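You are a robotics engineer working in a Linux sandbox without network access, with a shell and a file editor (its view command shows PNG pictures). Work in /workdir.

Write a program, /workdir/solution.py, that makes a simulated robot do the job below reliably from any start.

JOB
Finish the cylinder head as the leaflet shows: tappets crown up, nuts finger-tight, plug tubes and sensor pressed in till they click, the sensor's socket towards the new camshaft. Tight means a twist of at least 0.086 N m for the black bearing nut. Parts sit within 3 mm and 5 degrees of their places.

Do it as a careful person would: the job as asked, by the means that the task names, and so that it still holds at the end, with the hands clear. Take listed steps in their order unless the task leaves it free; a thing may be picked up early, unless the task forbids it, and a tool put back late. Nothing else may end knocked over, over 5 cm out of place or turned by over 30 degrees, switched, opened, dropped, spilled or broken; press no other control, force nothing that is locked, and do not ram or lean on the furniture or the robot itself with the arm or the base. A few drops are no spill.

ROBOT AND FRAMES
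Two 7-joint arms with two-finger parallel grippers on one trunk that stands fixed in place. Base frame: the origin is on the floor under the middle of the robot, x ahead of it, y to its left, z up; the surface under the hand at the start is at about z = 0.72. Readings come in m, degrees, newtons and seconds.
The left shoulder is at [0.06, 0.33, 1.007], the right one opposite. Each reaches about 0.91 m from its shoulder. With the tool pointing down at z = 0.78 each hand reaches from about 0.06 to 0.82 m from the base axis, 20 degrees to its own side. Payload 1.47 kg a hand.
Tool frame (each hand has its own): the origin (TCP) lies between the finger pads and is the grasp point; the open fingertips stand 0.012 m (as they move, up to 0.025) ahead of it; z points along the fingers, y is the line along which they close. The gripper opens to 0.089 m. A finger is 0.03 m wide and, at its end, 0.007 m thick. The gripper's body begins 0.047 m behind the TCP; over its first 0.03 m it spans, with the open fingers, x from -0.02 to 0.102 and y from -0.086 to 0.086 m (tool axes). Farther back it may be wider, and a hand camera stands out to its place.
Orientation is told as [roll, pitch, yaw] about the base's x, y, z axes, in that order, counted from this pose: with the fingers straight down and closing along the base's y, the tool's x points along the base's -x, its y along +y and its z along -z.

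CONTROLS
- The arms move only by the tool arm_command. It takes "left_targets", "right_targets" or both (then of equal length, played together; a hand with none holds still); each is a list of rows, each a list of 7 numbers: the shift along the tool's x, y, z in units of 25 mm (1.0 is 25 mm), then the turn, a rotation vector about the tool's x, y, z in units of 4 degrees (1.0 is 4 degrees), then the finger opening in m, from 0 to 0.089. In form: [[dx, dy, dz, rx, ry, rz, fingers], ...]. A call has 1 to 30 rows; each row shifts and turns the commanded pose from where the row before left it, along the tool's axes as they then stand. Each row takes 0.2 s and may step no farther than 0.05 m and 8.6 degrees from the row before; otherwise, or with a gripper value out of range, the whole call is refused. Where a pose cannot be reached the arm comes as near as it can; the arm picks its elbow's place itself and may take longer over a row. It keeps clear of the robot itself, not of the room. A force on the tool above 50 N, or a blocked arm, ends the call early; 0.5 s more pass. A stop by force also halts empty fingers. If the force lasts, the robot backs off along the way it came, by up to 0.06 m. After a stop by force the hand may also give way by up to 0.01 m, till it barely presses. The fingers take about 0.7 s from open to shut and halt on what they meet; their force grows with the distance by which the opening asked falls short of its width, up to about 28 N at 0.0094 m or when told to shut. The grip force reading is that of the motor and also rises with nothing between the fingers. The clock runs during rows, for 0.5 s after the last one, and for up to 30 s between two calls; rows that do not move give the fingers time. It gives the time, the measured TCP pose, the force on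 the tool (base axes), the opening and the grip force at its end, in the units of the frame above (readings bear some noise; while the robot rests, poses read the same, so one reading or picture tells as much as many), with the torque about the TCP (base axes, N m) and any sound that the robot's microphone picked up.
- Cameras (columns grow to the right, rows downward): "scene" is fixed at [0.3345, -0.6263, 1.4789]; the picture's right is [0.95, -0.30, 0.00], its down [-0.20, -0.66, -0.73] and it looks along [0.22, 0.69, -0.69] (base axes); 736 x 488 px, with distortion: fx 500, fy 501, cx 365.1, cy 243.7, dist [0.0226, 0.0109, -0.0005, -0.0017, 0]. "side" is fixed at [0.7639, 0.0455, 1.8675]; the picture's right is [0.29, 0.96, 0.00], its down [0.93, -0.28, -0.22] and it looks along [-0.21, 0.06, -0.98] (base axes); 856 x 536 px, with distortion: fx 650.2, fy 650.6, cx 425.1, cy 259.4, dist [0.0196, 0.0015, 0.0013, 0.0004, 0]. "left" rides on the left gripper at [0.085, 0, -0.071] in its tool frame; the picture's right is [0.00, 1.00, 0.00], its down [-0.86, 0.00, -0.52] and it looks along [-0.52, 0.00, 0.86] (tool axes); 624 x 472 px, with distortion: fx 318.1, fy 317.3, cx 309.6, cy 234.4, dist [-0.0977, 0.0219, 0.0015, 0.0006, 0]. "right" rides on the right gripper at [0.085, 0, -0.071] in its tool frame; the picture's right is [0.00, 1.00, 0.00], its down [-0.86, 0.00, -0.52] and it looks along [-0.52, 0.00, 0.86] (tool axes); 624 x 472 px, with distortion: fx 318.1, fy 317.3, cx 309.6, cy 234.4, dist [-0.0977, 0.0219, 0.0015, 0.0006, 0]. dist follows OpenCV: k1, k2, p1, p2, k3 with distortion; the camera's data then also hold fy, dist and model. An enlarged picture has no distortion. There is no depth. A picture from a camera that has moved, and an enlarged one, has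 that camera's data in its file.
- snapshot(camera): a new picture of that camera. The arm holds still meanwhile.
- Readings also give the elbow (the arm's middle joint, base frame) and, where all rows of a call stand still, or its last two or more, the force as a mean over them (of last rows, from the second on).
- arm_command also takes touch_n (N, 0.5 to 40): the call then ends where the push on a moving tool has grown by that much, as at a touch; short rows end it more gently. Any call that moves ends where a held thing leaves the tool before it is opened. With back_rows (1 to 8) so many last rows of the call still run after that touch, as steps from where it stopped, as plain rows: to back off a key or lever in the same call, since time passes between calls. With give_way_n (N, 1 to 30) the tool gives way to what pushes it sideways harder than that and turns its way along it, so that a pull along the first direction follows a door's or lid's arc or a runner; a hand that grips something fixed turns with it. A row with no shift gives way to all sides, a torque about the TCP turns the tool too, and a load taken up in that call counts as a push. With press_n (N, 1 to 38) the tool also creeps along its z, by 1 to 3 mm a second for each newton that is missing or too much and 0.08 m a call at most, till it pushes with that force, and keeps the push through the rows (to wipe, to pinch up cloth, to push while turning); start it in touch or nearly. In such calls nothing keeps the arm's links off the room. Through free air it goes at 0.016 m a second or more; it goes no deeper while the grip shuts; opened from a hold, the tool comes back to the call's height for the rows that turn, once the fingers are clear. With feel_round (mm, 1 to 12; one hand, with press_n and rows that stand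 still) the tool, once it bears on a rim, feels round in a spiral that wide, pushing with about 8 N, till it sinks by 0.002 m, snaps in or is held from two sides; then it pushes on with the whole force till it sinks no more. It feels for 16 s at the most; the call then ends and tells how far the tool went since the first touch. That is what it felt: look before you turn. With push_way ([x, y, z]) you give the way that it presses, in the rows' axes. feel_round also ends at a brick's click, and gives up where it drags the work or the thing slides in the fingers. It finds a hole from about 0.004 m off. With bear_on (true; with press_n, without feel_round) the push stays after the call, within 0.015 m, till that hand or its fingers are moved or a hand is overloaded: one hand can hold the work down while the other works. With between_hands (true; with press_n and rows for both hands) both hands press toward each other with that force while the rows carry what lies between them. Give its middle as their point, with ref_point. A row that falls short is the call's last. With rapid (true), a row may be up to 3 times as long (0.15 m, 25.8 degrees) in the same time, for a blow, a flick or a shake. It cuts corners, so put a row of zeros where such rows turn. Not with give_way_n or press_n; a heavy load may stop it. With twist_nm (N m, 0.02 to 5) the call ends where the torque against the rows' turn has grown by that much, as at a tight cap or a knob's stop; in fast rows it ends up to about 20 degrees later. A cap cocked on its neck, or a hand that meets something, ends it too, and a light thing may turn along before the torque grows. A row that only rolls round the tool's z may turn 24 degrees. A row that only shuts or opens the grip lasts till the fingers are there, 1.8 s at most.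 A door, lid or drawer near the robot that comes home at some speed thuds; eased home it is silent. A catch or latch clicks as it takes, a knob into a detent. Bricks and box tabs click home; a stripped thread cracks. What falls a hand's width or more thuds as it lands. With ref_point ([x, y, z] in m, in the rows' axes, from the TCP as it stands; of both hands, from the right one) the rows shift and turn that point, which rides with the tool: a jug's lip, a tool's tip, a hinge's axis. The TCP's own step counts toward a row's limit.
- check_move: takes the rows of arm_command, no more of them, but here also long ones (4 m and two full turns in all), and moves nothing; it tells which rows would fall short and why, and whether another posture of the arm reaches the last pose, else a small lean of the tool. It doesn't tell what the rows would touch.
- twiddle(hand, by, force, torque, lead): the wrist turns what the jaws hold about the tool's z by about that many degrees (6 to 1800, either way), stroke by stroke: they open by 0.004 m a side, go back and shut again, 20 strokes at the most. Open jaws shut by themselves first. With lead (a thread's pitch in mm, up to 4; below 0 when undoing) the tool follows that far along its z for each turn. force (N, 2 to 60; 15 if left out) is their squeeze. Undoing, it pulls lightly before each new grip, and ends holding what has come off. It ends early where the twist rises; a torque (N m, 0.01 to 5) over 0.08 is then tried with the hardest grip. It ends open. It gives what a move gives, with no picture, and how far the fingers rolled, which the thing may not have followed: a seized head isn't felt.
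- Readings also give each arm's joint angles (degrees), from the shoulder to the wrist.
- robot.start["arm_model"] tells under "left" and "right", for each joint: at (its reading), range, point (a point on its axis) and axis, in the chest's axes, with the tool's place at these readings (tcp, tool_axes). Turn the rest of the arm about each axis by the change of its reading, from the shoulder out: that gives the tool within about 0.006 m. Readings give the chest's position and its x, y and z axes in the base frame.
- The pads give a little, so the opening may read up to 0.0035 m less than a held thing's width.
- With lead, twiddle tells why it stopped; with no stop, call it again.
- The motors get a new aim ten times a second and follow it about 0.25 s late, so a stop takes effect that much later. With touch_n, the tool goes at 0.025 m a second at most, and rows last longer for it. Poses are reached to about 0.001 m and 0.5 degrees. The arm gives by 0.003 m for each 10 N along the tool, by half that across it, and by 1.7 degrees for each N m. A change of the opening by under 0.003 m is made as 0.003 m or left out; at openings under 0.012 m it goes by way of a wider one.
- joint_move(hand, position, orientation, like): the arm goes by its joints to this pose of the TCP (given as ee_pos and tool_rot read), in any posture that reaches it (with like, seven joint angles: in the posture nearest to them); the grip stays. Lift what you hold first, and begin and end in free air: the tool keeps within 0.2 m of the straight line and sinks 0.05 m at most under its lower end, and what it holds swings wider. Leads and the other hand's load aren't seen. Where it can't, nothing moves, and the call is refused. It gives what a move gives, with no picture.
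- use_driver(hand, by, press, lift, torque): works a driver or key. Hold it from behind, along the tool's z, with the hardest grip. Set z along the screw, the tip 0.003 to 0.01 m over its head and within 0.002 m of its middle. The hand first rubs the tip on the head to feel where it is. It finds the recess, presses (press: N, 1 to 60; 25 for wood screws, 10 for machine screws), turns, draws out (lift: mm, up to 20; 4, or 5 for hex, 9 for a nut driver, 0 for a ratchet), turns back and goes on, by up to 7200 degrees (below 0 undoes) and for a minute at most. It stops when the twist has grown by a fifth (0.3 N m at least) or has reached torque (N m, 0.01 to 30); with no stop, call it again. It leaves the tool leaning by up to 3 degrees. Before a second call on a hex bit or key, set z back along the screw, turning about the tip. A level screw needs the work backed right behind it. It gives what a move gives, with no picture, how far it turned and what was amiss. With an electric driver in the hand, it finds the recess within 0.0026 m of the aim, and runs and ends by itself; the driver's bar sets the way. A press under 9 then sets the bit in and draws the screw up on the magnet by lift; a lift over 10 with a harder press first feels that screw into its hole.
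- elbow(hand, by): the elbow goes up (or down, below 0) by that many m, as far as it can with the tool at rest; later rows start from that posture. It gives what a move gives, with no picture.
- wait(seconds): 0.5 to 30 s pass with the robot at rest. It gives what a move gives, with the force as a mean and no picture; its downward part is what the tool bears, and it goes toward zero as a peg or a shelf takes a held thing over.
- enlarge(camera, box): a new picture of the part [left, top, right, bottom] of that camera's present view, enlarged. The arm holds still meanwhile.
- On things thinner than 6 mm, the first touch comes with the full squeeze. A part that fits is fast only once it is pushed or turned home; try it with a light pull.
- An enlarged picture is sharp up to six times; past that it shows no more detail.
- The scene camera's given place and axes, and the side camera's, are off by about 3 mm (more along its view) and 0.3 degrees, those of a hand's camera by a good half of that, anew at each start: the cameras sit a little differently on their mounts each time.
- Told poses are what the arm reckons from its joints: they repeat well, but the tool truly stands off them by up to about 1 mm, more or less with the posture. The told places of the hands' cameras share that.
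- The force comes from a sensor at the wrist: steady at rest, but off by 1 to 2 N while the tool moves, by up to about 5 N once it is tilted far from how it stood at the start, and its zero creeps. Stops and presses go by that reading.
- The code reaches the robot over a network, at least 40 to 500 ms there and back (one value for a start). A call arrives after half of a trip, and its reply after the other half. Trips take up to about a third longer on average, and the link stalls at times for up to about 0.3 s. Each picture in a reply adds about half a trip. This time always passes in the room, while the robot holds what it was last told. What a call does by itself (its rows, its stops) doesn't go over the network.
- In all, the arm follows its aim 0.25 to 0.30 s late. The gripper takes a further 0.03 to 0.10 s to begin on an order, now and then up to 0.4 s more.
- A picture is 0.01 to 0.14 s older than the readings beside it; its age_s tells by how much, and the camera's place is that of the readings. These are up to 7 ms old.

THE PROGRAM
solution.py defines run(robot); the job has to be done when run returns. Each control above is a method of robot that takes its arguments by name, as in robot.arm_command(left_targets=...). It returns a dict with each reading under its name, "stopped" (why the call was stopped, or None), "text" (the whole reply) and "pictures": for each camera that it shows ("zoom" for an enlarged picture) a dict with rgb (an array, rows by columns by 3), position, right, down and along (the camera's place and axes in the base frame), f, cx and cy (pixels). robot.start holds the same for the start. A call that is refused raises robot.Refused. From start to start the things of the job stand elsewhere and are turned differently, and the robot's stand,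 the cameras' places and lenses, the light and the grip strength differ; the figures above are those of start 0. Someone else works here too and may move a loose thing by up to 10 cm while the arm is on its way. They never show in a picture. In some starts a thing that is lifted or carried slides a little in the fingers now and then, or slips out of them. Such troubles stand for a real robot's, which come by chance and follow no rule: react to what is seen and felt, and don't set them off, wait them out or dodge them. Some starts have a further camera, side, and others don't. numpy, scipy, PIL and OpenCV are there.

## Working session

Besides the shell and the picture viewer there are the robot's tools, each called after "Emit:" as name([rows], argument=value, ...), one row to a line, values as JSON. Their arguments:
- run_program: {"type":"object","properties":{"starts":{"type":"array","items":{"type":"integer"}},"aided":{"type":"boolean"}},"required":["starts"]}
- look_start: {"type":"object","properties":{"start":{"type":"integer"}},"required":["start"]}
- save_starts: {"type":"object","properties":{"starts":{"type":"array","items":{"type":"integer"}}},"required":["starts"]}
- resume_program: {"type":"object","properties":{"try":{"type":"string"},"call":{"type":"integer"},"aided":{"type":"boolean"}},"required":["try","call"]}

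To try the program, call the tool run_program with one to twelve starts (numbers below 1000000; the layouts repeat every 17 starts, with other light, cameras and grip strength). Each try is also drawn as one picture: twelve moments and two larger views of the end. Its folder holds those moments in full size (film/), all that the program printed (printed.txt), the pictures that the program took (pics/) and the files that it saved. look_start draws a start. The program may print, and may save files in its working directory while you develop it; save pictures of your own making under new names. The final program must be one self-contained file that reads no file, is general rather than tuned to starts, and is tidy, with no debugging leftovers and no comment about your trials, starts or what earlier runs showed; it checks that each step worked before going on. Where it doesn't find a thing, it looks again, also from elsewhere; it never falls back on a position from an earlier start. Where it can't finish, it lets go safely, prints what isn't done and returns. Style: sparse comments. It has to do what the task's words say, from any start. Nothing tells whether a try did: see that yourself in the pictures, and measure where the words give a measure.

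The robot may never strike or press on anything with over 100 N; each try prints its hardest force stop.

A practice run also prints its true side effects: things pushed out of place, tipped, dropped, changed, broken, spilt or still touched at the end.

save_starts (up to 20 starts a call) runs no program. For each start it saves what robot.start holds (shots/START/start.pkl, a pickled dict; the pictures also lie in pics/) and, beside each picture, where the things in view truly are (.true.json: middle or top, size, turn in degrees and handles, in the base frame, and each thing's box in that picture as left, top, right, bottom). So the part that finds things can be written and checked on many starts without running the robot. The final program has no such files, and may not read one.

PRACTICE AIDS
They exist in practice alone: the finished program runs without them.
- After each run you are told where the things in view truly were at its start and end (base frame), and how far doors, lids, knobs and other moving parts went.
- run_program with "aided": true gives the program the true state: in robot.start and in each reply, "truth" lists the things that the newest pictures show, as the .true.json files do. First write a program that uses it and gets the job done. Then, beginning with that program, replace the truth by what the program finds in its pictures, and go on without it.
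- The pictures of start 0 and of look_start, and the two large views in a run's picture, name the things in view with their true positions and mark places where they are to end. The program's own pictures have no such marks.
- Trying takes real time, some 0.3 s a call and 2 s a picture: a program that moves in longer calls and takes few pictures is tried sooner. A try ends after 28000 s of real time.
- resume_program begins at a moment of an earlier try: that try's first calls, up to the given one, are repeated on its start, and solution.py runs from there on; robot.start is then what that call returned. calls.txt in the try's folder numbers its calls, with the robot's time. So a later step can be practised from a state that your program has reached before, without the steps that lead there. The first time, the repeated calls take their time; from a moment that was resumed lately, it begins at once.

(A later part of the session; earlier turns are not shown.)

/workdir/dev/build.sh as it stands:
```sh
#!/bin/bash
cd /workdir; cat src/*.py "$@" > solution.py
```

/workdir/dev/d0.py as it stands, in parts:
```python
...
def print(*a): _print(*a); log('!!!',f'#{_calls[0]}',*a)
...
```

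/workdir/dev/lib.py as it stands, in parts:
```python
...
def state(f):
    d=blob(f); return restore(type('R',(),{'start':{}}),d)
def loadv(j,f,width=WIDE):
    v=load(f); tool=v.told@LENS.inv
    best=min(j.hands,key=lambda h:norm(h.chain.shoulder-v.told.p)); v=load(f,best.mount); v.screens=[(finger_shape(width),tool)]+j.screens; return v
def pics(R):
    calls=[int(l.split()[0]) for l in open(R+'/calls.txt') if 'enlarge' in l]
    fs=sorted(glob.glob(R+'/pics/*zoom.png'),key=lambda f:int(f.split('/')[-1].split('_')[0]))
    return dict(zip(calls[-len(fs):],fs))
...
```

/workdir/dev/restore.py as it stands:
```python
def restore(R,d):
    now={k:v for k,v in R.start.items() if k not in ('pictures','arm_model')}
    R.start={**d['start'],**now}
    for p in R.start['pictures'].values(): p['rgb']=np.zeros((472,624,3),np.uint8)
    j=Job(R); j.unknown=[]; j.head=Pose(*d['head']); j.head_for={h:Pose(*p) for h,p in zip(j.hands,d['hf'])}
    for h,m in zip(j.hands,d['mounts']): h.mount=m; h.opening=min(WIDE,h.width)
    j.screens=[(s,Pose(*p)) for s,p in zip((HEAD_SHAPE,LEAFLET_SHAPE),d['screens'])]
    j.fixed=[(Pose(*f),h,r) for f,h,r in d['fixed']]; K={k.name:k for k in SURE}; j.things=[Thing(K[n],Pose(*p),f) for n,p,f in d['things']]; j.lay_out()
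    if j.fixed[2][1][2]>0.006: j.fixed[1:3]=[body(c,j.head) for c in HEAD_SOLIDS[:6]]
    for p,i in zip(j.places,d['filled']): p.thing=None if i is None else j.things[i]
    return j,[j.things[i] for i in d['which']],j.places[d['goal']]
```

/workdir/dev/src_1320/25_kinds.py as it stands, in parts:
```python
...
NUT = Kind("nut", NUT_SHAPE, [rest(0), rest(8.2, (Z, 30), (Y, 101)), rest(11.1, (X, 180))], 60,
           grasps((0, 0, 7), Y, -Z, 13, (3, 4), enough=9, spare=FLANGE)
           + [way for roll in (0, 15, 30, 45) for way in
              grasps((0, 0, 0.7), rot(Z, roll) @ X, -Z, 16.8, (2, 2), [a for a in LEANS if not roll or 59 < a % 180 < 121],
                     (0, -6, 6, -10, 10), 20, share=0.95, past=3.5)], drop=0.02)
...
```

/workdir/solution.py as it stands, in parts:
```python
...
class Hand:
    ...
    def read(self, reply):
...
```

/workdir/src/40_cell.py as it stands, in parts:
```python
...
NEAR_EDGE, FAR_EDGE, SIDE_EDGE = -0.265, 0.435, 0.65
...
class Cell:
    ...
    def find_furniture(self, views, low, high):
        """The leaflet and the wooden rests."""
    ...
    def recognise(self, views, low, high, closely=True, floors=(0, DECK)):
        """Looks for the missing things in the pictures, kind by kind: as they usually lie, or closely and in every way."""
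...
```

```bash
cd /workdir; sed -n 200,330p src/40_cell.py; cat src/35_search.py
```

```text
        return [thing for thing in self.things if thing.kind is kind and not thing.fitted]

    def missing(self, kind):
        return COUNT[kind] - sum(thing.kind is kind for thing in self.things)

    def confirm(self, views):
        """Forgets the loose things that the pictures should show and do not."""
        for thing in [thing for thing in self.things if not thing.fitted and thing.pose.p[2] < BENCH + 0.068]:
            corners = around(thing.middle, 0.6 * thing.kind.radius)
            clear = [view for view in views if view.shows(corners).all()
                     and Edges(view, thing.kind.shape, thing.pose, MM).share > 0.7]
            if clear and max(refine([view], thing.kind.shape, thing.pose)[1] for view in clear) < 0.55 * SURE[thing.kind]:
                self.things.remove(thing)

    def is_free(self, thing):
        """Whether a loose part can be there at all."""
        at = self.head.inv @ thing.middle
        taken = [b for other in self.things if other is not thing for b in other.bodies()]
        buried = thing.kind is not CAMSHAFT and Thing(thing.kind, thing.pose.moved(0.004 * Z)).overlaps(self.fixed)
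        return at[0] > NEAR_EDGE - 0.005 and abs(at[1]) < SIDE_EDGE and at[2] > 0.002 and not (buried or thing.overlaps(taken))

    def close_views(self, thing, hands=None):
        """Pictures of a part from above and from two sides."""
        at, far = thing.middle, 0.21 + 0.9 * thing.kind.radius
        corners, hands = around(at, thing.kind.radius + 0.015), hands or self.nearest_hands(at)
        views = self.look(at, far * Z, corners, hands)
        offsets = rot(Z, heading(thing.pose.R[:, 2]) + np.arange(0, 360, 30)) @ rot(Y, 40) @ (far * Z)
        costs = np.array([self.vantage(hands[0], at, offset)[1] for offset in offsets])
        costs += 1.5 * np.abs(np.sin(np.radians(np.arange(0, 360, 30))))
        for _ in range(2):
            best = offsets[costs.argmin()]
            views += self.look(at, best, corners, hands)
            costs += 20 * np.maximum(0, 0.3 + unit(offsets[:, :2]) @ unit(best[:2]))
        for view in views:
            view.screens = view.screens[:1] + self.screens_for(thing)
        return views

    def examine(self, thing):
        """Makes out how a part lies. False if it is not there."""
        kind, views, at = thing.kind, self.close_views(thing), thing.middle
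        if not views:
            return False
        size, starts = kind.radius + 0.015, [thing.pose]
        for lie in kind.lies:
            lie = lie.moved(DECK * MM * Z * (at[2] > DECK_LEVEL))
            starts += [pose for _, pose in spot(views[:1], kind, lie, at - size, at + size, 2)]
        starts = [pose for start in starts for pose in start @ kind.doubts]

        def fitted(poses, free):
            fits = [refine(views, kind.shape, pose, free, 0.004) for pose in poses]
            return [(quality - 0.04 * (free is TUMBLE), pose) for pose, quality in fits if kind.looks_right(views, pose)]
        fits = sorted(fitted(starts, SLIDE) + fitted(starts, TUMBLE), key=lambda fit: -fit[0])
        for _ in range(2):
            if fits and (fits[0][0] < 0.55 or kind is CAMSHAFT):
                others = [pose for _, best in fits[:1 if kind is CAMSHAFT else 3] for pose in kind.askew(best, views[0].pose.p)]
                fits = sorted(fits + fitted(others, TUMBLE), key=lambda fit: -fit[0])
        quality, thing.pose = fits[0] if fits else (0, thing.pose)
        if kind is TAPPET:
            thing.pose = right_way_round(views, thing.pose)
        return quality > SURE[kind] + 0.1 * (thing.middle[2] > PERCH_LEVEL)

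    def recognise(self, views, low, high, closely=True, floors=(0, DECK)):
        """Looks for the missing things in the pictures, kind by kind: as they usually lie, or closely and in every way."""
        self.confirm(views)
        for view in views:
            view.screens += [(thing.kind.shape, thing.pose) for thing in self.things]
        for kind in filter(self.missing, COUNT if views else ()):
            lies = kind.lies[:None if closely else 1 + (kind in (SENSOR, CAMSHAFT))]
            fits = [fit for lie in lies if 0 in floors for fit in spot(views, kind, lie, low, high)]
            deck = np.maximum(low, self.head.p - [0.13, 0.18, 0]), np.minimum(high, self.head.p + [0.11, 0.18, 0])
            if closely and np.all((deck[1] - deck[0])[:2] > 2 * kind.radius):
                lies = kind.rests + [rest(0, (Y, tilt)) for tilt in (25, 50) if 0 not in floors]
                fits += [fit for lie, floor in itertools.product(lies, filter(None, floors))
                         for fit in spot(views, kind, lie.moved(floor * MM * Z), *deck, 20)]
            larger = [b for other in self.things for b in other.bodies()] + self.fixed * (kind is NUT and not closely)
            fits = [(quality - 0.17 * Thing(kind, pose).overlaps(larger, 1.1), Thing(kind, pose)) for quality, pose in fits]
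            doubted = self.mistaken.setdefault(kind, [])
            most = len(doubted) + 3
            for quality, thing in sorted(fits, key=lambda fit: -fit[0]):
                if self.missing(kind) and quality > SURE[kind] * (0.85 if closely else 1) and self.is_free(thing) \
                        and len(doubted) < most and all(norm(thing.middle - at) > 0.008 for at in doubted):
                    at = thing.middle
                    if not closely and kind is not CAMSHAFT or self.examine(thing) and self.is_free(thing):
                        self.things.append(thing)
                        for view in views:
                            view.screens.append((kind.shape, thing.pose))
                    else:
                        doubted.append(at)

    def survey(self, offset=0.0):
        """Looks over the whole bench."""
        views, first = [], not self.things
        for x, y in ((-0.12, 0.37), (0.17, 0.37), (0.17, 0), (0.17, -0.37), (-0.12, -0.37), (-0.12, 0)):
            target = self.head @ vec(x - offset, y + offset, 0.01)
            corners = target + np.array([(a, b, 0) for a in (-0.16, 0.16) for b in (-0.21, 0.21)])
            views += self.look(target, 0.49 * Z, corners, yaws=vec(180, 170, 190, 0, 10, 350))
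        low, high = self.head.p + [NEAR_EDGE - 0.015, -0.6, 0], self.head.p + [0.36, 0.6, 0]
        if first:
            self.find_furniture(views, low, high)
        self.recognise(views, low, high, closely=not first)

    def take_stock(self):
        for offset in (0.0, 0.06, -0.05):
            if any(map(self.missing, COUNT)):
                self.survey(offset)

    def rescan(self, point, radius, floors=(0, DECK)):
        """Looks afresh round a point."""
        target = vec(*point[:2], BENCH + 0.01)
        if np.all(np.abs(self.head.inv @ target)[:2] < [0.115, 0.15]):
            target[2] = DECK_LEVEL + 0.01
        views = self.look(target, min(0.2 + radius, 0.45) * Z, around(target, radius))
        self.recognise(views, target - radius, target + radius, floors=floors)

    def find_again(self, thing):
        """Looks for a thing round its last known place, then farther and farther away."""
        self.things, self.mistaken = [other for other in self.things if other is not thing], {}
        for radius in (0.05, 0.14):
            if self.missing(thing.kind):
                self.rescan(thing.middle, radius + thing.kind.radius)
        if self.missing(thing.kind):
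            self.survey()
        for y in sorted((-0.1, 0, 0.1), key=lambda y: norm(self.head @ (y * Y) - thing.middle)):
            if self.missing(thing.kind):
                self.rescan(self.head @ vec(-0.01, y, 0), 0.11, (DECK, 93, 116))

    def screens_for(self, *without):
        return self.screens + [(t.kind.shape, t.pose) for t in self.things if t not in without]


# ---------------------------------------------------------------- searching the bench

class Plan:
    """Pictures redrawn on a level rectangle, without the known things that stand above the floor."""

    def __init__(self, views, low, high, height, cell=MM, floor=BENCH):
        self.low, self.cell, self.height = np.array(low[:2]), cell, height
        xs, ys = np.meshgrid(*[np.arange(low[k], high[k], cell) for k in (0, 1)], indexing="ij")
        self.grid = np.stack([xs, ys, np.full_like(xs, height)], -1)
        self.layers = []
        for view in views:
            uv = view.project(self.grid)
            open_to_view = np.zeros(view.image.shape[:2], np.uint8)
            open_to_view[4:-4, 4:-4] = 1
            for shape, pose in view.screens:
                for rim, _ in shape.rims:
                    cv2.polylines(open_to_view, [view.project(pose @ (rim * MM)).astype(np.int32)], False, 0,
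                                  int(3 + 0.002 * view.focal[0] / norm(view.pose.p - pose.p)))
                for corners in shape.solids:
                    if (pose @ corners)[:, 2].max() > floor + 0.007:
                        cv2.fillConvexPoly(open_to_view, cv2.convexHull(view.project(pose @ corners).astype(np.int32)), 0)
            blur = 0.5 * cell * view.focal[0] / (view.pose.p[2] - height)
            self.layers.append((sample(cv2.GaussianBlur(view.image, (0, 0), blur), uv), sample(open_to_view, uv) > 0))

    def where(self, test):
        return np.any([test(image) & seen for image, seen in self.layers], axis=0).astype(np.float32)

    def edges(self):
        """How clear an edge each cell has, for eight directions of its normal."""
        maps = np.zeros((8, *self.grid.shape[:2]), np.float32)
        for image, seen in self.layers:
            if seen.any():
                part = tuple(slice(i.min(), i.max() + 1) for i in np.nonzero(seen))
                gx, gy = [cv2.Sobel(image[part], -1, dx, 1 - dx, scale=0.25) for dx in (0, 1)]
                slopes = [norm(gx * np.cos(a) + gy * np.sin(a)) for a in np.arange(8, dtype=np.float32) * np.pi / 8]
                level = norm(image[part]) + 25
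                for k in range(8):
                    contrast = np.maximum(slopes[k] - 1.3 * slopes[k - 4] - 1.5, 0) / level * seen[part]
                    maps[k][part] = np.maximum(maps[k][part], contrast ** 2 / (contrast ** 2 + 0.08 ** 2))
        return maps

    def gather(self, maps, offsets):
        """For each cell, the mean of the maps at these offsets from it."""
        total = np.zeros(self.grid.shape[:2], np.float32)
        for image, step in zip(maps, np.round(offsets[:, :2] / self.cell).astype(int)):
            if np.all(np.abs(step) < total.shape):
                to, source = [tuple(slice(max(0, s * d), n + min(0, s * d)) for d, n in zip(step, total.shape))
                              for s in (-1, 1)]
                total[to] += image[source]
        return total / len(offsets)

    def peaks(self, scores, least, apart):
        """The best places of a series of score maps, best first, each with the number of its map."""
        best, which = np.zeros(self.grid.shape[:2], np.float32), np.zeros(self.grid.shape[:2], int)
        for k, score in enumerate(scores):
            which[score > best] = k
            best = np.maximum(best, score)
        tops = (best > least) & (best == cv2.dilate(best, np.ones((int(apart / self.cell) | 1,) * 2)))
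        return [(self.grid[tops][i], which[tops][i]) for i in np.argsort(-best[tops])]


def search(views, shape, lie, yaws, low, high, level, cell=MM, colour=None, most=25):
    """Likely poses of a shape that lies in a given way; level is the height of its clearest edges."""
    floor = (lie @ np.vstack(shape.solids or [Z]))[:, 2].min() + 0.04 * (lie.p[2] > PERCH_LEVEL)
    plan = Plan(views, low, high, level, cell, max(BENCH, floor))
    maps, tint = plan.edges(), plan.where(colour[0]) if colour else None
    middle = plan.grid.mean((0, 1))
    eye = views[0].pose.p if len(views) == 1 else middle + 0.5 * Z
    poses = [Pose([*middle[:2], lie.p[2]], rot(Z, yaw) @ lie.R) for yaw in yaws]

    def flat(points):
        return eye + (points - eye) * (level - eye[2]) / (points - eye)[:, 2:] - middle

    def score(pose):
        points, tangents = [a[::1 + len(a) // 110] for a in shape.outline(pose, eye)]
        offsets = flat(pose @ points)
        ways = np.round(heading(flat(pose @ (points + 1e-4 * tangents)) - offsets) / 22.5 + 4).astype(int) % 8
        fit = plan.gather([maps[k] for k in ways], offsets)
        return fit * (plan.gather(itertools.repeat(tint), flat(pose @ (colour[1] * MM))) > 0.3) if colour else fit

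    return [Pose([*at[:2], lie.p[2]], poses[k].R) for at, k in plan.peaks(map(score, poses), 0.25, 8 * cell)[:most]]


def right_way_round(views, pose):
    """A tappet's pose, turned end for end if its dark hollow is seen at the other end."""
    votes = 0
    for view, (z, sign) in itertools.product(views, ((0, -1), (24, 1))):
        facing = sign * pose.R[:, 2] @ unit(view.pose.p - pose.p)
        inner, *rim = [np.median(view.colours(pose @ (ring(r, z) * MM)).sum(1)) for r in (9.7, 11.9, 12.4, 12.9)]
        votes += (facing > 0.3) * facing * sign * np.clip(inner / max(rim) - 0.55, -0.3, 0.3)
    return pose if votes >= 0 else pose @ Pose(24 * MM * Z, rot(X, 180))


def spot(views, kind, lie, low, high, most=25):
    """Parts of a kind that lie in a given way, as (quality, pose)."""
    top = (lie @ np.vstack(kind.shape.solids))[:, 2].max()
    upright = abs(lie.R[2, 2]) > 0.99
    period = (kind.period or 1) if upright else 360
    level = top if upright and kind is not CAMSHAFT else (lie @ kind.middle)[2]
    cell = 2 * MM if kind is CAMSHAFT else MM
    yaws = np.arange(0, period, np.degrees(3 * cell / kind.radius))
    found = []
    for pose in search(views, kind.shape, lie, yaws, low, high, level, cell, kind.colour, most):
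        near = [view for view in views if view.shows(pose @ kind.middle, -kind.radius * view.focal[0])]
        fits = [refine(group, kind.shape, pose, TUMBLE if lie.p[2] > PERCH_LEVEL else SLIDE)
                for group in ([near] if kind is CAMSHAFT else [[view] for view in near])]
        pose, quality = max(fits, key=lambda fit: fit[1], default=(pose, 0))
        if kind.looks_right(near, pose):
            found.append((quality, pose))
    return found
```

```bash
cd /workdir; cat src/60_job.py
```

```text
# ---------------------------------------------------------------- the job

class Job(Cell):
    def __init__(self, robot):
        super().__init__(robot)
        self.places = []

    def lay_out(self):
        for kind, spots, height, entry in (
                (TAPPET, BORES, 56.4, 13.6), (SENSOR, [SENSOR_HOLE], DECK, 13.6), (CAMSHAFT, [(INLET, 0)], 95.3, 48),
                (CAP, [(INLET, y) for y in SADDLES], 96, 33), (NUT, STUDS, 116, 13), (TUBE, WELLS, 56.4, 13.6)):
            self.places += [Place(kind, self.head @ Pose(vec(*at, height) * MM), entry * MM) for at in spots]

    def pick(self, move):
        hand, thing, kind = move.hand, move.thing, move.thing.kind
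        hand.fingers(move.pick_opening)
        self.go(hand, (thing.pose @ move.pick_turn @ move.grasp).moved(0.07 * Z))
        view = enlarged(hand, around(thing.middle, kind.radius + 0.008), self.screens_for(thing))
        free = freedoms((5, 3, 1.5), (0.5, 6, 2), thing.pose.R) if kind is CAMSHAFT else SLIDE
        pose, quality = max((refine([view], kind.shape, pose, free) for pose in thing.pose @ kind.doubts), key=lambda fit: fit[1])
        if quality < 0.9 * SURE[kind] or norm(pose @ kind.middle - thing.middle) > 0.005:
            raise Trouble(f"the {kind.name} is not where it was")
        if kind is TAPPET and not self.doubt and right_way_round([view], pose) is not pose:
            raise Trouble("the tappet is not crown up")
        if hand.chain.solve((pose @ move.pick_turn @ move.grasp)[None])[1][0] < 1:
            pose = Pose(pose @ kind.middle - thing.pose.R @ kind.middle, thing.pose.R)
        if not kind.period:
            pose = Pose(pose.p, aligning(thing.pose.R[:, 2], pose.R[:, 2]) @ thing.pose.R)
        thing.pose = pose.moved(hand.drift) @ move.pick_turn
        tool = thing.pose @ move.grasp
        hand.line(tool.moved(0.05 * Z))
        hand.settle(tool.moved(0.05 * Z), 0.0006)
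        lowered = hand.aim.moved(-0.05 * Z)
        if not any(hand.line(lowered, 0.005, touch_n=force) for force in (4, 5)):
            hand.shift(0.05 * Z, 0.01)
            raise Trouble(f"the fingers met something at the {kind.name}")
        hand.settle(tool, 0.0004)
        hand.fingers(0.0)
        if not (0.005 if move.makeshift else move.width - 0.0045) < hand.width < move.width + 0.0035:
            hand.fingers(move.pick_opening)
            hand.shift(0.05 * Z, 0.01)
            raise Trouble(f"the fingers did not close well on the {kind.name}")
        grip = thing.pose.inv @ hand.pose
        hand.held, hand.held_width, hand.grip = thing, hand.width, grip @ Pose((grip.inv @ move.grasp).p * Y)
        if not hand.shift((0.004 if move.drags else 0.04) * Z, 0.01):
            raise Trouble(f"the {kind.name} did not come up with the hand")

    def drag(self, move):
        hand, path = move.hand, move.place.path
        hand.follow(through([hand.aim, *(path @ (move.begin.pose.inv @ hand.aim))], 0.005), touch_n=15)
        hand.shift(-0.004 * Z)
        self.release(hand, move.place_opening)
        hand.lift(0.06)
        self.find_again(move.thing)

    def see_grip(self, hand):
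        """Measures how the part sits in the fingers. False if that cannot be made out."""
        kind = hand.held.kind
        view = enlarged(hand, around(hand.pose @ hand.grip.inv @ kind.middle, 1.2 * kind.radius + 0.005))
        tool = hand.pose.moved(-hand.drift)
        guess = tool @ hand.grip.inv
        free = freedoms((0.7, 1, 0.7), (4 * (kind is CAMSHAFT), 0.7, 0), hand.pose.R)
        pose, best = refine([view], kind.shape, guess, free, 0.0015)
        best += 0.06
        free = freedoms((2, 1, 2), (4 * (kind is CAMSHAFT), 4, 0), hand.pose.R)
        for slides in (((0, -4, 4), (0, 4, 8, -4), (0, -10, 10)), ((0, -8, 8), range(-12, 37, 4), (0, -12, 12, -25, 25))):
            for x, z, pitch in itertools.product(*slides):
                slid = tool @ Pose(vec(x, 0, z + 15) * MM, rot(Y, pitch)) @ Pose(-15 * MM * Z) @ hand.grip.inv
                other, quality = refine([view], kind.shape, slid, free)
                moved = norm(other @ kind.middle - guess @ kind.middle) + 0.0005 * angle_between(other.R, guess.R)
                quality -= min(0.12, 6 * moved)
                if quality > best:
                    pose, best = other, quality
            if best > 0.42:
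                break
        if kind is CAMSHAFT:
            rolled = pose @ Pose(R=rot(Y, (0, -15, 15, -30, 30)))
            pose = max((refine([view], kind.shape, start, free) for start in rolled), key=lambda fit: fit[1])[0]
        if kind is NUT:  # too small for one picture to tell its distance
            sight = unit(guess @ kind.middle - view.pose.p)
            pose = pose.moved(sight * (sight @ (guess @ kind.middle - pose @ kind.middle)))
        hand.grip = pose.inv @ tool
        return best > 0.27

    def see_deck(self, hand, place):
        """The place as this hand sees it from where it is."""
        head, lens = self.head_for[hand], hand.lens
        screens = self.screens_for(hand.held) + [(hand.held.kind.shape, hand.pose @ hand.grip.inv)] if hand.held else []
        lens.pose = hand.pose @ LENS
        marks = head @ DECK_SHAPE.outline(head, lens.pose.p, screens + [(finger_shape(hand.width), hand.pose)])[0]
        marks = marks[lens.shows(marks, 10)]
        if len(marks) > 60:
            nearest = marks[np.argsort(norm(marks - place.pose.p))[:170]]
            view = enlarged(hand, np.vstack([nearest - 0.004, nearest + 0.004]), screens)
            seen, quality = refine([view], DECK_SHAPE, head, freedoms((0.5, 0.5, 0.3), (0, 0, 0.05)), 0.0015, whole=False)
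            head = seen if quality > 0.4 else head
        return (head @ self.head.inv @ place.pose).moved(hand.drift)

    def lower(self, hand, tool, entry, force):
        """Brings the held part down until it bears. Gives how far it stays above its goal."""
        above = tool.moved((entry + 0.003) * Z)
        if not hand.line(above, 0.005, touch_n=5):
            return hand.pose.p[2] - tool.p[2]
        hand.settle(above, 0.0002)
        if entry < 0.02 or hand.shift(-(entry - 0.003) * Z, 0.004, touch_n=force):
            hand.shift((tool.p[2] - hand.pose.p[2] - 0.007) * Z, 0.002, touch_n=force)
        return hand.pose.p[2] - tool.p[2]

    def release(self, hand, opening):
        hand.held.pose, hand.held = hand.pose @ hand.grip.inv, None
        hand.fingers(opening)

    def set_down(self, hand, pose, opening, anyhow=False):
        """Puts the held part on the bench, or the sensor upright into the wooden block."""
        thing = hand.held
        self.go(hand, (pose @ hand.grip).moved(0.04 * Z))
        self.see_grip(hand)
        held = hand.pose @ hand.grip.inv
        if swung := angle_between(held.R, pose.R) > 30:
            pose = Pose(pose @ thing.kind.middle - held.R @ thing.kind.middle, held.R)
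        in_block = thing.kind is SENSOR and pose.R[2, 2] > 0.9 and self.loose(BLOCK)
        if in_block:
            block = min(in_block, key=lambda b: norm(b.pose.p - pose.p))
            view = enlarged(hand, around(block.middle, 0.035),
                            self.screens_for(block, thing) + [(SENSOR_SHAPE, hand.pose @ hand.grip.inv)])
            seen, quality = refine([view], BLOCK_SHAPE, block.pose)
            if quality < 0.7 * SURE[BLOCK] and not anyhow:
                raise Trouble("the wooden block is not where it was")
            block.pose, pose = seen, Pose(seen @ (0.02 * Z) + hand.drift, pose.R)
        balls = placed(hand_balls(opening, hand.width), pose @ hand.grip)
        sunk = BENCH - (pose @ np.vstack(thing.kind.shape.solids))[:, 2].min() if swung or thing.kind.drop else 0
        drop = max(0, BENCH + 0.0015 - (balls[:, 2] - balls[:, 3]).min(), sunk * (sunk > 0.001))
        tool = (pose @ hand.grip).moved(drop * Z)
        if drop:
            hand.line(tool, 0.005, touch_n=5)
        elif self.lower(hand, tool, 0.014, 5) > 0.005 and in_block:
            hand.feel(8, 4)
        if hand.pose.p[2] - tool.p[2] > 0.005 and not anyhow:
            hand.shift(0.04 * Z, 0.01)
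            raise Trouble(f"the {thing.kind.name} cannot be set down there")
        self.release(hand, opening)
        hand.lift(0.06)
        if (drop or swung) and not anyhow:
            self.find_again(thing)

    def start_thread(self, hand, goal):
        """Turns the held nut on to its stud. Whether it then withstands a light pull."""
        axis, begin = Pose(goal.p), hand.aim
        hand.follow([axis @ Pose(R=rot(Z, -turn)) @ axis.inv @ begin for turn in np.linspace(0, FIRST_TURN, 16)],
                    press_n=4, push_way=(-begin.R[2]).tolist())
        low = hand.pose.p[2]
        hand.shift(0.008 * Z, 0.001, touch_n=10)
        return hand.pose.p[2] - low < 0.003

    def insert(self, move):
        """Brings the held part into its place, as far as it goes with a light push. Gives the place as seen."""
        hand, place, kind, turn = move.hand, move.place, move.place.kind, move.place_turn
        allowed = {NUT: 0.0087, SENSOR: 0.0085, TUBE: 0.008}.get(kind, 0.002)
        for attempt in range(4):
            self.go(hand, (place.pose @ turn @ hand.grip).moved(place.hover * Z))
            before = hand.pose @ hand.grip.inv
            if not self.see_grip(hand):
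                raise Trouble(f"the {kind.name} is not seen clearly in the fingers")
            now = hand.pose @ hand.grip.inv
            slid = norm(now.p - before.p) > 0.0015 or angle_between(now.R, before.R) > 3
            if slid:
                choice = Choice(self, hand, hand.held, place.pose, hand.present_grasp(), fitting=True)
                if not np.isfinite(choice.costs[0]):
                    raise Trouble(f"the {kind.name} has slid too far in the fingers")
                turn, move.place_opening = choice.turns[0], choice.opening(0)
                self.go(hand, (place.pose @ turn @ hand.grip).moved(place.hover * Z))
            goal = self.see_deck(hand, place)
            tool = goal @ turn @ hand.grip
            gap = self.lower(hand, tool, place.entry + 0.003 * slid, 12)
            for width in (1.5, 4):
                if allowed - 0.003 * (kind is NUT and attempt > 0) < gap < place.entry + 0.005:
                    hand.feel(10, width)
                    gap = hand.pose.p[2] - tool.p[2]
            if self.start_thread(hand, goal) if kind is NUT and 0.003 < gap < 0.012 else gap < allowed and kind is not NUT:
                place.pose, move.place_turn = place.pose @ turn, Pose()
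                return goal @ turn
            hand.lift(max(0.025, place.hover - gap))
        raise Trouble(f"the {kind.name} does not go into its place")

    def press_home(self, hand, pose, kind, force):
        """Presses on the part's top with the fingertips."""
        axes = tool_axes(heading(hand.pose.R[:, 1]) - 90) if hand.stands_upright(pose.p) else hand.aim.R
        top = np.vstack(kind.shape.solids)[:, 2].max()
        above = Pose(pose.p + (top + 0.012) * Z - tip_reach(0.012) * axes[:, 2], axes)
        if hand.aim.p[2] < above.p[2] + 0.008:
            hand.lift(max(0.025, above.p[2] + 0.01 - hand.aim.p[2]))
        hand.fingers(0.012)
        hand.line(above, 0.01, touch_n=8)
        hand.settle(above, 0.0005)
        hand.shift(-0.036 * Z, 0.0012, touch_n=force)

    def screw_down(self, hand, goal, height):
        """Runs the nut down its stud from that height and tightens it. False if it did not end tight on the cap."""
        lowest, tight = goal.p + (tip_reach(0.013) + 0.003) * Z, 0
        hand.fingers(0.026)
        for _ in range(6):
            tool = Pose(lowest + height * Z, tool_axes(heading(hand.pose.R[:, 1]) - 90))
            if hand.aim.p[2] > tool.p[2] + 0.02:
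                hand.line(tool.moved(0.02 * Z), 0.01)
                hand.settle(tool.moved(0.02 * Z))
            if not tight:
                hand.line(tool, 0.003, touch_n=6)
                hand.settle(tool, 0.0005)
            rolled = hand.twiddle(by=1080, force=15, torque=TIGHT, lead=float(np.clip(height / MM / 3, 0.05, PITCH)))
            height = max(0, height - PITCH * MM * abs(rolled) / 360)
            tight = tight + 1 if "twist" in str(hand.stopped) else 0
            if tight == 2 or hand.stopped and not tight:
                break
        return tight == 2

    def sits(self, hand, place, views):
        """Where the part at this place is seen to be, and how clearly."""
        kind, goal = place.kind, self.head_for[hand] @ self.head.inv @ place.pose
        free = freedoms((0.5, 2 if kind is CAMSHAFT else 0.5, 2), (1.5, 1.5, 12 if kind is NUT else 2))
        fits = [refine(views, kind.shape, pose.moved(up * Z), free, 0.002, whole=False)
                for up in np.arange(0, 0.015, 0.0035) for pose in goal @ kind.doubts]
        pose, quality = max(fits, key=lambda fit: fit[1] - 15 * abs(fit[0].p[2] - goal.p[2])
                            - 0.02 * np.degrees(np.arccos(min(1, fit[0].R[:, 2] @ goal.R[:, 2]))))
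        return self.head @ self.head_for[hand].inv @ pose, quality

    def check(self, hand, place, thing):
        """Looks at a part that was just put in, and again from all sides if it seems wrong. Whether it was seen."""
        hand.lift(max(0.04, BENCH + 0.17 - hand.aim.p[2]))
        hand.fingers(0.07)
        view = enlarged(hand, around(place.pose @ thing.kind.middle, thing.kind.radius + 0.012), self.screens_for(thing))
        thing.pose, quality = self.sits(hand, place, [view])
        if quality < 0.3 or not place.holds(thing.pose):
            thing.pose, quality = self.sits(hand, place, self.close_views(thing, [hand]))
        return quality > 0.3

    def fit(self, move):
        hand, place = move.hand, move.place
        hand.clicks = 0
        goal = self.insert(move)
        if place.kind in (SENSOR, TUBE):
            hand.shift(-0.014 * Z, 0.0012, touch_n=15)
        self.release(hand, move.place_opening)
        self.finish(move, goal)

    def finish(self, move, goal=None):
        """Presses or screws home a part that stands in its place; with a goal, the hand has just put it there."""
        hand, place, thing, kind = move.hand, move.place, move.thing, move.place.kind
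        for attempt in range(goal is None, 3):
            if attempt:
                self.go(hand, (place.pose @ move.place_turn @ hand.grip).moved(place.hover * Z))
                goal = self.see_deck(hand, place)
            height, fast = max(0, thing.pose.p[2] - goal.p[2]), True
            if kind is NUT:
                fast = self.screw_down(hand, goal, height if attempt else THREAD - PITCH * MM * FIRST_TURN / 360)
            elif kind in (SENSOR, TUBE):
                self.press_home(hand, goal.moved(height * Z), kind, 27 + 5 * attempt)
                fast = hand.clicks > 0 or attempt == 2
            elif attempt:
                self.press_home(hand, goal.moved(height * Z), kind, 10)
            if not self.check(hand, place, thing):
                raise Trouble(f"the {kind.name} is not seen at its place")
            if fast and place.holds(thing.pose):
                thing.pose, thing.fitted, place.thing = place.pose, True, thing
                return
        if kind is NUT:
            thing.fitted = True
            raise Trouble("a nut does not come tight")

    def put_aside(self, move):
        """Sets the held part down on the bench, as it is held."""
        hand, thing = move.hand, move.thing
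        places = [move.begin.pose] + [place.pose for place in stopovers(self, thing) if not place.drop and (
            thing.kind is CAMSHAFT or abs(place.pose.R[2, 2] - thing.pose.R[2, 2]) < 0.2)]
        best = min((Choice(self, hand, thing, pose, hand.present_grasp()) for pose in places),
                   key=lambda choice: choice.costs[0] + 5 * norm(choice.pose.p - hand.pose.p))
        try:
            self.set_down(hand, best.pose @ best.turns[0], best.opening(0), anyhow=True)
        except Trouble:
            if hand.held:
                raise

    def recover(self, move):
        """Empties the hand and looks how things stand. True if the part turns out to be in its place."""
        hand, thing, place = move.hand, move.thing, move.place
        if hand.held:
            self.put_aside(move)
        elif place in self.places and norm((thing.pose.p - place.pose.p)[:2]) < 0.03 and self.doubt < 4:
            thing.pose, last_seen = place.pose, thing.pose
            thing.pose, quality = self.sits(hand, place, self.close_views(thing, [hand]))
            if quality > 0.45 and place.holds(thing.pose, 0.014):
                return True
            thing.pose = last_seen
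        self.find_again(thing)
        if place not in self.places and self.doubt > 1:
            self.rescan(place.pose.p, 0.13)
        return False

    def make(self, move):
        self.pick(move)
        if move.place in self.places:
            self.fit(move)
        elif move.drags:
            self.drag(move)
        else:
            self.set_down(move.hand, move.place.pose @ move.place_turn, move.place_opening, anyhow=move.makeshift)
            if move.makeshift:
                self.find_again(move.thing)

    def next_move(self, place, last):
        for offset in (0.0, 0.05, -0.05):
            if not self.loose(place.kind):
                self.survey(offset)
        for _ in range(3):
            things = sorted(self.loose(place.kind), key=lambda thing: thing is not last)
            if not things:
                raise Trouble(f"a {place.kind.name} was not found")
            on_head = [thing for thing in things if thing.middle[2] > DECK_LEVEL - 0.005]
            if move := on_head and plan_move(self, on_head, place) or plan_move(self, things, place):
                return move
            self.find_again(things[0])
        raise Trouble(f"there is no way to bring a {place.kind.name} to its place")

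    def fill(self, place):
        move, last, in_place, self.doubt = None, None, False, 0
        for _ in range(20):
            move = move if in_place else self.next_move(place, last)
            try:
                (self.finish if in_place else self.make)(move)
                in_place = False
            except Trouble as trouble:
                if move.thing.fitted:
                    raise
                print(f"Trying again: {trouble}.")
                self.doubt += 1
                in_place = self.recover(move)
            if place.thing:
                return
            last = move.thing if move.thing in self.things else self.things[-1]
        raise Trouble(f"a {place.kind.name} could not be fitted")

    def withdraw(self):
        for hand in self.hands:
            if hand.held:
                hand.shift(-0.25 * Z, 0.005, touch_n=4)
                self.release(hand, min(WIDE, hand.width + 0.01))
                hand.shift(0.06 * Z, 0.01)
        lower = min(self.hands, key=lambda hand: hand.pose.p[2])
        self.go(lower, self.parking(lower))


def run(robot):
    job = Job(robot)
    try:
        job.find_head()
        job.take_stock()
        job.lay_out()
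        for place in job.places:
            job.fill(place)
    except (Trouble, robot.Refused) as trouble:
        left = [place.kind.name for place in job.places if not place.thing]
        print(f"Stopped: {trouble}. Not done:", ", ".join(f"{left.count(n)} x {n}" for n in dict.fromkeys(left)) or "all")
    try:
        job.withdraw()
    except (Trouble, robot.Refused) as trouble:
        print(f"The hands are not parked: {trouble}.")
```

```bash
cd /workdir/dev; cat > a.py <<'E'
from lib import *
import resource
def mem(s): print(s,resource.getrusage(resource.RUSAGE_SELF).ru_maxrss//1024,'MB',round(time.process_time()),'s',flush=True)
R='../runs/038_start81'; ps=pics(R)
j,th,goal=state(sorted(glob.glob(R+'/state*'))[0]); mem('loaded')
ks=[k for k in sorted(ps) if k>=36][:6]
views=[loadv(j,ps[k]) for k in ks]
low, high = j.head.p + [NEAR_EDGE - 0.015, -0.6, 0], j.head.p + [0.36, 0.6, 0]
j.things=[]; j.examine=lambda t:True
j.find_furniture(views,low,high); mem('furn')
j.recognise(views,low,high,closely=False); mem('first'); print(len(j.things))
j.things=[t for t in j.things if t.kind is not NUT]; j.mistaken={}
j.recognise(views,low,high,closely=True); mem('close'); print(len(j.things))
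E
python3 a.py; free -m
```

```text
loaded 112 MB 6 s
furn 208 MB 9 s
first 317 MB 68 s
21
close 317 MB 91 s
21
               total        used        free      shared  buff/cache   available
Mem:            3984         365        3344          13         510        3619
Swap:              0           0           0
```

```bash
cd /workdir; dev/build.sh dev/d0.py; python3 -c "import ast;ast.parse(open('solution.py').read())"
```

```text
(no output)
```

Emit:
run_program(starts=[83,84,85,86,87,95])

```text
start 83: the program ran to its end; ended at 2866 s after 1155 calls; force stops 0; side effects: none; picture: runs/039_start83/film.png
truly, at the start (base frame, m): bucket tappet middle [0.399, 0.366, 0.732], turned -170.0 degrees; bucket tappet middle [0.694, -0.046, 0.732], turned 43.0 degrees; bucket tappet middle [0.795, 0.103, 0.732], turned 36.0 degrees; bucket tappet middle [0.636, 0.078, 0.732], turned -169.0 degrees; bucket tappet middle [0.349, 0.166, 0.732], turned -150.0 degrees; bucket tappet middle [0.622, 0.208, 0.732], turned 5.0 degrees; inlet camshaft middle [0.327, -0.089, 0.75], turned -90.0 degrees; bearing cap middle [0.672, -0.144, 0.73], turned -159.0 degrees; bearing cap middle [0.682, -0.281, 0.73], turned -180.0 degrees; bearing cap middle [0.428, -0.466, 0.73], turned -95.0 degrees; black bearing nut middle [0.32, -0.279, 0.725], turned 165.0 degrees; black bearing nut middle [0.389, -0.063, 0.725], turned 50.0 degrees; plug tube middle [0.294, 0.157, 0.733], turned 83.0 degrees; black bearing nut middle [0.316, -0.457, 0.725], turned -123.0 degrees; black bearing nut middle [0.538, -0.303, 0.725], turned 76.0 degrees; plug tube middle [0.48, 0.195, 0.733], turned 63.0 degrees
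truly, at the end (base frame, m): bucket tappet middle [0.448, -0.043, 0.788], turned -170.0 degrees; bucket tappet middle [0.448, -0.207, 0.788], turned -162.0 degrees; bucket tappet middle [0.448, 0.003, 0.788], turned -11.0 degrees; bucket tappet middle [0.448, -0.161, 0.788], turned -60.0 degrees; bucket tappet middle [0.448, -0.125, 0.788], turned -37.0 degrees; bucket tappet middle [0.448, -0.079, 0.788], turned 2.0 degrees; inlet camshaft middle [0.448, -0.09, 0.815], turned -90.0 degrees; bearing cap middle [0.448, -0.183, 0.826], turned -90.0 degrees; bearing cap middle [0.448, -0.02, 0.826], turned -90.0 degrees; bearing cap middle [0.448, -0.101, 0.826], turned 90.0 degrees; black bearing nut middle [0.427, -0.102, 0.841], turned -45.0 degrees; black bearing nut middle [0.469, -0.02, 0.841], turned -106.0 degrees; plug tube middle [0.515, -0.02, 0.808], turned 32.0 degrees; black bearing nut middle [0.427, -0.02, 0.841], turned 75.0 degrees; black bearing nut middle [0.427, -0.184, 0.841], turned -104.0 degrees; plug tube middle [0.515, -0.102, 0.808], turned 133.0 degrees
Trying again: a tappet slipped out of the fingers.
Trying again: the fingers did not close well on the tappet.
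Trying again: a nut slipped out of the fingers.
Trying again: the fingers met something at the nut.
Trying again: the plug tube has slid too far in the fingers.
Trying again: a plug tube slipped out of the fingers.

start 84: the program ran to its end; ended at 2479 s after 963 calls; force stops 0; side effects: none; picture: runs/039_start84/film.png
truly, at the start (base frame, m): bucket tappet middle [0.613, 0.345, 0.732], turned -109.0 degrees; bucket tappet middle [0.268, 0.147, 0.732], turned 61.0 degrees; bucket tappet middle [0.394, 0.264, 0.732], turned -36.0 degrees; bucket tappet middle [0.645, 0.262, 0.732], turned -78.0 degrees; bucket tappet middle [0.71, 0.436, 0.732], turned 75.0 degrees; bucket tappet middle [0.573, 0.441, 0.732], turned -158.0 degrees; inlet camshaft middle [0.327, 0.061, 0.75], turned -90.0 degrees; bearing cap middle [0.627, -0.292, 0.73], turned -59.0 degrees; bearing cap middle [0.658, -0.143, 0.73], turned -33.0 degrees; bearing cap middle [0.579, -0.36, 0.73], turned -178.0 degrees; black bearing nut middle [0.37, -0.327, 0.725], turned -69.0 degrees; black bearing nut middle [0.324, -0.384, 0.725], turned -179.0 degrees; plug tube middle [0.314, 0.385, 0.733], turned -98.0 degrees; black bearing nut middle [0.486, -0.394, 0.725], turned -112.0 degrees; black bearing nut middle [0.477, -0.347, 0.725], turned -160.0 degrees; plug tube middle [0.408, 0.346, 0.733], turned 56.0 degrees
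truly, at the end (base frame, m): bucket tappet middle [0.448, 0.071, 0.788], turned -87.0 degrees; bucket tappet middle [0.448, -0.057, 0.788], turned 178.0 degrees; bucket tappet middle [0.448, -0.011, 0.788], turned 86.0 degrees; bucket tappet middle [0.448, 0.025, 0.788], turned -75.0 degrees; bucket tappet middle [0.448, 0.153, 0.788], turned 64.0 degrees; bucket tappet middle [0.448, 0.107, 0.788], turned -162.0 degrees; inlet camshaft middle [0.448, 0.062, 0.815], turned -90.0 degrees; bearing cap middle [0.448, 0.048, 0.826], turned 90.0 degrees; bearing cap middle [0.448, -0.034, 0.826], turned 90.0 degrees; bearing cap middle [0.448, 0.13, 0.826], turned -90.0 degrees; black bearing nut middle [0.469, 0.048, 0.841], turned 73.0 degrees; black bearing nut middle [0.469, 0.13, 0.841], turned 14.0 degrees; plug tube middle [0.515, 0.048, 0.808], turned 44.0 degrees; black bearing nut middle [0.427, 0.048, 0.841], turned 76.0 degrees; black bearing nut middle [0.469, -0.034, 0.841], turned 16.0 degrees; plug tube middle [0.515, -0.034, 0.808], turned 30.0 degrees
Trying again: the fingers did not close well on the tappet.

start 85: the program ran to its end; ended at 2828 s after 1121 calls; force stops 0; side effects: none; picture: runs/039_start85/film.png
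truly, at the start (base frame, m): bucket tappet middle [0.551, 0.371, 0.732], turned -92.0 degrees; bucket tappet middle [0.365, 0.243, 0.732], turned 175.0 degrees; bucket tappet middle [0.746, 0.244, 0.732], turned 95.0 degrees; bucket tappet middle [0.394, 0.46, 0.732], turned 145.0 degrees; bucket tappet middle [0.499, 0.54, 0.732], turned -16.0 degrees; bucket tappet middle [0.627, 0.373, 0.732], turned -67.0 degrees; inlet camshaft middle [0.427, 0.161, 0.75], turned -90.0 degrees; bearing cap middle [0.539, -0.276, 0.73], turned 63.0 degrees; bearing cap middle [0.635, -0.236, 0.73], turned -14.0 degrees; bearing cap middle [0.391, -0.237, 0.73], turned -176.0 degrees; black bearing nut middle [0.394, -0.154, 0.725], turned 113.0 degrees; black bearing nut middle [0.757, 0.013, 0.725], turned -6.0 degrees; plug tube middle [0.74, 0.352, 0.733], turned 116.0 degrees; black bearing nut middle [0.577, -0.104, 0.725], turned 177.0 degrees; black bearing nut middle [0.724, -0.077, 0.725], turned -116.0 degrees; plug tube middle [0.851, 0.461, 0.733], turned -117.0 degrees
truly, at the end (base frame, m): bucket tappet middle [0.548, 0.125, 0.788], turned -32.0 degrees; bucket tappet middle [0.548, 0.043, 0.788], turned -65.0 degrees; bucket tappet middle [0.548, 0.089, 0.788], turned -17.0 degrees; bucket tappet middle [0.548, 0.206, 0.788], turned 21.0 degrees; bucket tappet middle [0.548, 0.253, 0.788], turned -42.0 degrees; bucket tappet middle [0.548, 0.171, 0.788], turned 100.0 degrees; inlet camshaft middle [0.548, 0.161, 0.815], turned -90.0 degrees; bearing cap middle [0.548, 0.148, 0.826], turned 90.0 degrees; bearing cap middle [0.548, 0.067, 0.826], turned 90.0 degrees; bearing cap middle [0.548, 0.23, 0.826], turned 90.0 degrees; black bearing nut middle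 [0.527, 0.148, 0.841], turned -104.0 degrees; black bearing nut middle [0.569, 0.23, 0.841], turned -107.0 degrees; plug tube middle [0.615, 0.066, 0.808], turned 61.0 degrees; black bearing nut middle [0.527, 0.066, 0.841], turned -46.0 degrees; black bearing nut middle [0.527, 0.23, 0.841], turned -43.0 degrees; plug tube middle [0.615, 0.148, 0.808], turned 17.0 degrees
Trying again: a tappet slipped out of the fingers.
Trying again: the fingers met something at the nut.
Trying again: a nut slipped out of the fingers.
Trying again: the plug tube is not where it was.

start 86: the program ran to its end; ended at 3089 s after 1220 calls; force stops 0; side effects: none; picture: runs/039_start86/film.png
truly, at the start (base frame, m): bucket tappet middle [0.472, 0.303, 0.732], turned 179.0 degrees; bucket tappet middle [0.87, 0.173, 0.732], turned -38.0 degrees; bucket tappet middle [0.519, 0.382, 0.732], turned -73.0 degrees; bucket tappet middle [0.553, 0.325, 0.732], turned 58.0 degrees; bucket tappet middle [0.458, 0.394, 0.732], turned 1.0 degrees; bucket tappet middle [0.789, 0.137, 0.732], turned 25.0 degrees; inlet camshaft middle [0.477, 0.111, 0.75], turned -90.0 degrees; bearing cap middle [0.764, -0.237, 0.73], turned 36.0 degrees; bearing cap middle [0.594, -0.405, 0.73], turned -124.0 degrees; bearing cap middle [0.75, -0.104, 0.73], turned 84.0 degrees; black bearing nut middle [0.543, -0.133, 0.725], turned -118.0 degrees; black bearing nut middle [0.471, -0.266, 0.725], turned -106.0 degrees; plug tube middle [0.807, 0.303, 0.733], turned -102.0 degrees; black bearing nut middle [0.509, -0.273, 0.725], turned 48.0 degrees; black bearing nut middle [0.639, -0.315, 0.725], turned 21.0 degrees; plug tube middle [0.659, 0.414, 0.733], turned -70.0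 degrees
truly, at the end (base frame, m): bucket tappet middle [0.598, -0.007, 0.788], turned -118.0 degrees; bucket tappet middle [0.598, 0.157, 0.788], turned -99.0 degrees; bucket tappet middle [0.598, 0.075, 0.788], turned -15.0 degrees; bucket tappet middle [0.598, 0.039, 0.788], turned -121.0 degrees; bucket tappet middle [0.598, 0.121, 0.788], turned 146.0 degrees; bucket tappet middle [0.598, 0.203, 0.788], turned -16.0 degrees; inlet camshaft middle [0.598, 0.111, 0.815], turned -90.0 degrees; bearing cap middle [0.598, 0.098, 0.826], turned 90.0 degrees; bearing cap middle [0.598, 0.016, 0.826], turned -90.0 degrees; bearing cap middle [0.598, 0.18, 0.826], turned 90.0 degrees; black bearing nut middle [0.619, 0.016, 0.841], turned 13.0 degrees; black bearing nut middle [0.619, 0.098, 0.841], turned 15.0 degrees; plug tube middle [0.665, 0.098, 0.808], turned -161.0 degrees; black bearing nut middle [0.577, 0.18, 0.841], turned 75.0 degrees; black bearing nut middle [0.619, 0.18, 0.841], turned 75.0 degrees; plug tube middle [0.665, 0.016, 0.808], turned 29.0 degrees
Trying again: the fingers did not close well on the tappet.
Trying again: a nut slipped out of the fingers.
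Trying again: a plug tube slipped out of the fingers.
Trying again: the fingers did not close well on the plug tube.
Trying again: a plug tube slipped out of the fingers.

start 87: the program ran to its end; ended at 2656 s after 983 calls; force stops 0; side effects: none; picture: runs/039_start87/film.png
truly, at the start (base frame, m): bucket tappet middle [0.596, 0.249, 0.732], turned -104.0 degrees; bucket tappet middle [0.461, 0.203, 0.732], turned -53.0 degrees; bucket tappet middle [0.563, 0.195, 0.732], turned 166.0 degrees; bucket tappet middle [0.619, 0.341, 0.732], turned -136.0 degrees; bucket tappet middle [0.804, 0.302, 0.732], turned -17.0 degrees; bucket tappet middle [0.477, 0.118, 0.732], turned 0.0 degrees; inlet camshaft middle [0.809, -0.029, 0.74], turned 88.0 degrees; bearing cap middle [0.636, -0.293, 0.73], turned -154.0 degrees; bearing cap middle [0.526, -0.338, 0.73], turned 101.0 degrees; bearing cap middle [0.719, -0.449, 0.73], turned -142.0 degrees; black bearing nut middle [0.567, -0.388, 0.725], turned -13.0 degrees; black bearing nut middle [0.478, -0.204, 0.725], turned -14.0 degrees; plug tube middle [0.433, 0.093, 0.733], turned 133.0 degrees; black bearing nut middle [0.493, -0.436, 0.725], turned -80.0 degrees; black bearing nut middle [0.75, -0.386, 0.725], turned 150.0 degrees; plug tube middle [0.773, 0.175, 0.733], turned 54.0 degrees
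truly, at the end (base frame, m): bucket tappet middle [0.598, -0.029, 0.788], turned -91.0 degrees; bucket tappet middle [0.598, -0.111, 0.788], turned 81.0 degrees; bucket tappet middle [0.598, -0.075, 0.788], turned -173.0 degrees; bucket tappet middle [0.598, 0.007, 0.788], turned -134.0 degrees; bucket tappet middle [0.598, 0.053, 0.788], turned -99.0 degrees; bucket tappet middle [0.598, -0.157, 0.788], turned 41.0 degrees; inlet camshaft middle [0.598, -0.038, 0.815], turned -90.0 degrees; bearing cap middle [0.598, -0.133, 0.826], turned -90.0 degrees; bearing cap middle [0.598, -0.051, 0.826], turned -90.0 degrees; bearing cap middle [0.598, 0.031, 0.826], turned -90.0 degrees; black bearing nut middle [0.577, -0.052, 0.841], turned 124.0 degrees; black bearing nut middle [0.577, -0.134, 0.841], turned 135.0 degrees; plug tube middle [0.665, -0.052, 0.808], turned -135.0 degrees; black bearing nut middle [0.577, 0.03, 0.841], turned 135.0 degrees; black bearing nut middle [0.619, -0.052, 0.841], turned -106.0 degrees; plug tube middle [0.665, 0.03, 0.808], turned -135.0 degrees

start 95: the program ran to its end; ended at 2871 s after 1111 calls; force stops 0; side effects: none; picture: runs/039_start95/film.png
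truly, at the start (base frame, m): bucket tappet middle [0.566, 0.397, 0.732], turned 75.0 degrees; bucket tappet middle [0.877, 0.171, 0.732], turned -43.0 degrees; bucket tappet middle [0.493, 0.346, 0.732], turned -151.0 degrees; bucket tappet middle [0.541, 0.513, 0.732], turned 160.0 degrees; bucket tappet middle [0.802, 0.119, 0.732], turned 52.0 degrees; bucket tappet middle [0.573, 0.286, 0.732], turned -87.0 degrees; inlet camshaft middle [0.427, 0.061, 0.75], turned -90.0 degrees; bearing cap middle [0.488, -0.13, 0.73], turned 164.0 degrees; bearing cap middle [0.478, -0.425, 0.73], turned 94.0 degrees; bearing cap middle [0.442, -0.14, 0.73], turned 167.0 degrees; black bearing nut middle [0.402, -0.253, 0.725], turned -53.0 degrees; black bearing nut middle [0.692, -0.178, 0.725], turned -75.0 degrees; plug tube middle [0.367, 0.223, 0.733], turned 96.0 degrees; black bearing nut middle [0.563, -0.293, 0.725], turned 152.0 degrees; black bearing nut middle [0.389, -0.189, 0.725], turned 51.0 degrees; plug tube middle [0.649, 0.366, 0.733], turned 49.0 degrees
truly, at the end (base frame, m): bucket tappet middle [0.548, 0.025, 0.788], turned 129.0 degrees; bucket tappet middle [0.548, 0.153, 0.788], turned -173.0 degrees; bucket tappet middle [0.548, -0.011, 0.788], turned -79.0 degrees; bucket tappet middle [0.548, 0.07, 0.788], turned 134.0 degrees; bucket tappet middle [0.548, 0.107, 0.788], turned -34.0 degrees; bucket tappet middle [0.548, -0.057, 0.788], turned 104.0 degrees; inlet camshaft middle [0.548, 0.061, 0.815], turned -90.0 degrees; bearing cap middle [0.548, 0.13, 0.826], turned 90.0 degrees; bearing cap middle [0.548, 0.049, 0.826], turned -90.0 degrees; bearing cap middle [0.548, -0.033, 0.826], turned -90.0 degrees; black bearing nut middle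 [0.569, 0.048, 0.841], turned 132.0 degrees; black bearing nut middle [0.569, -0.034, 0.841], turned -107.0 degrees; plug tube middle [0.615, -0.034, 0.808], turned -106.0 degrees; black bearing nut middle [0.527, 0.048, 0.841], turned -104.0 degrees; black bearing nut middle [0.527, -0.034, 0.841], turned -165.0 degrees; plug tube middle [0.615, 0.048, 0.808], turned -77.0 degrees
Trying again: the fingers did not close well on the nut.
Trying again: the plug tube has slid too far in the fingers.
```

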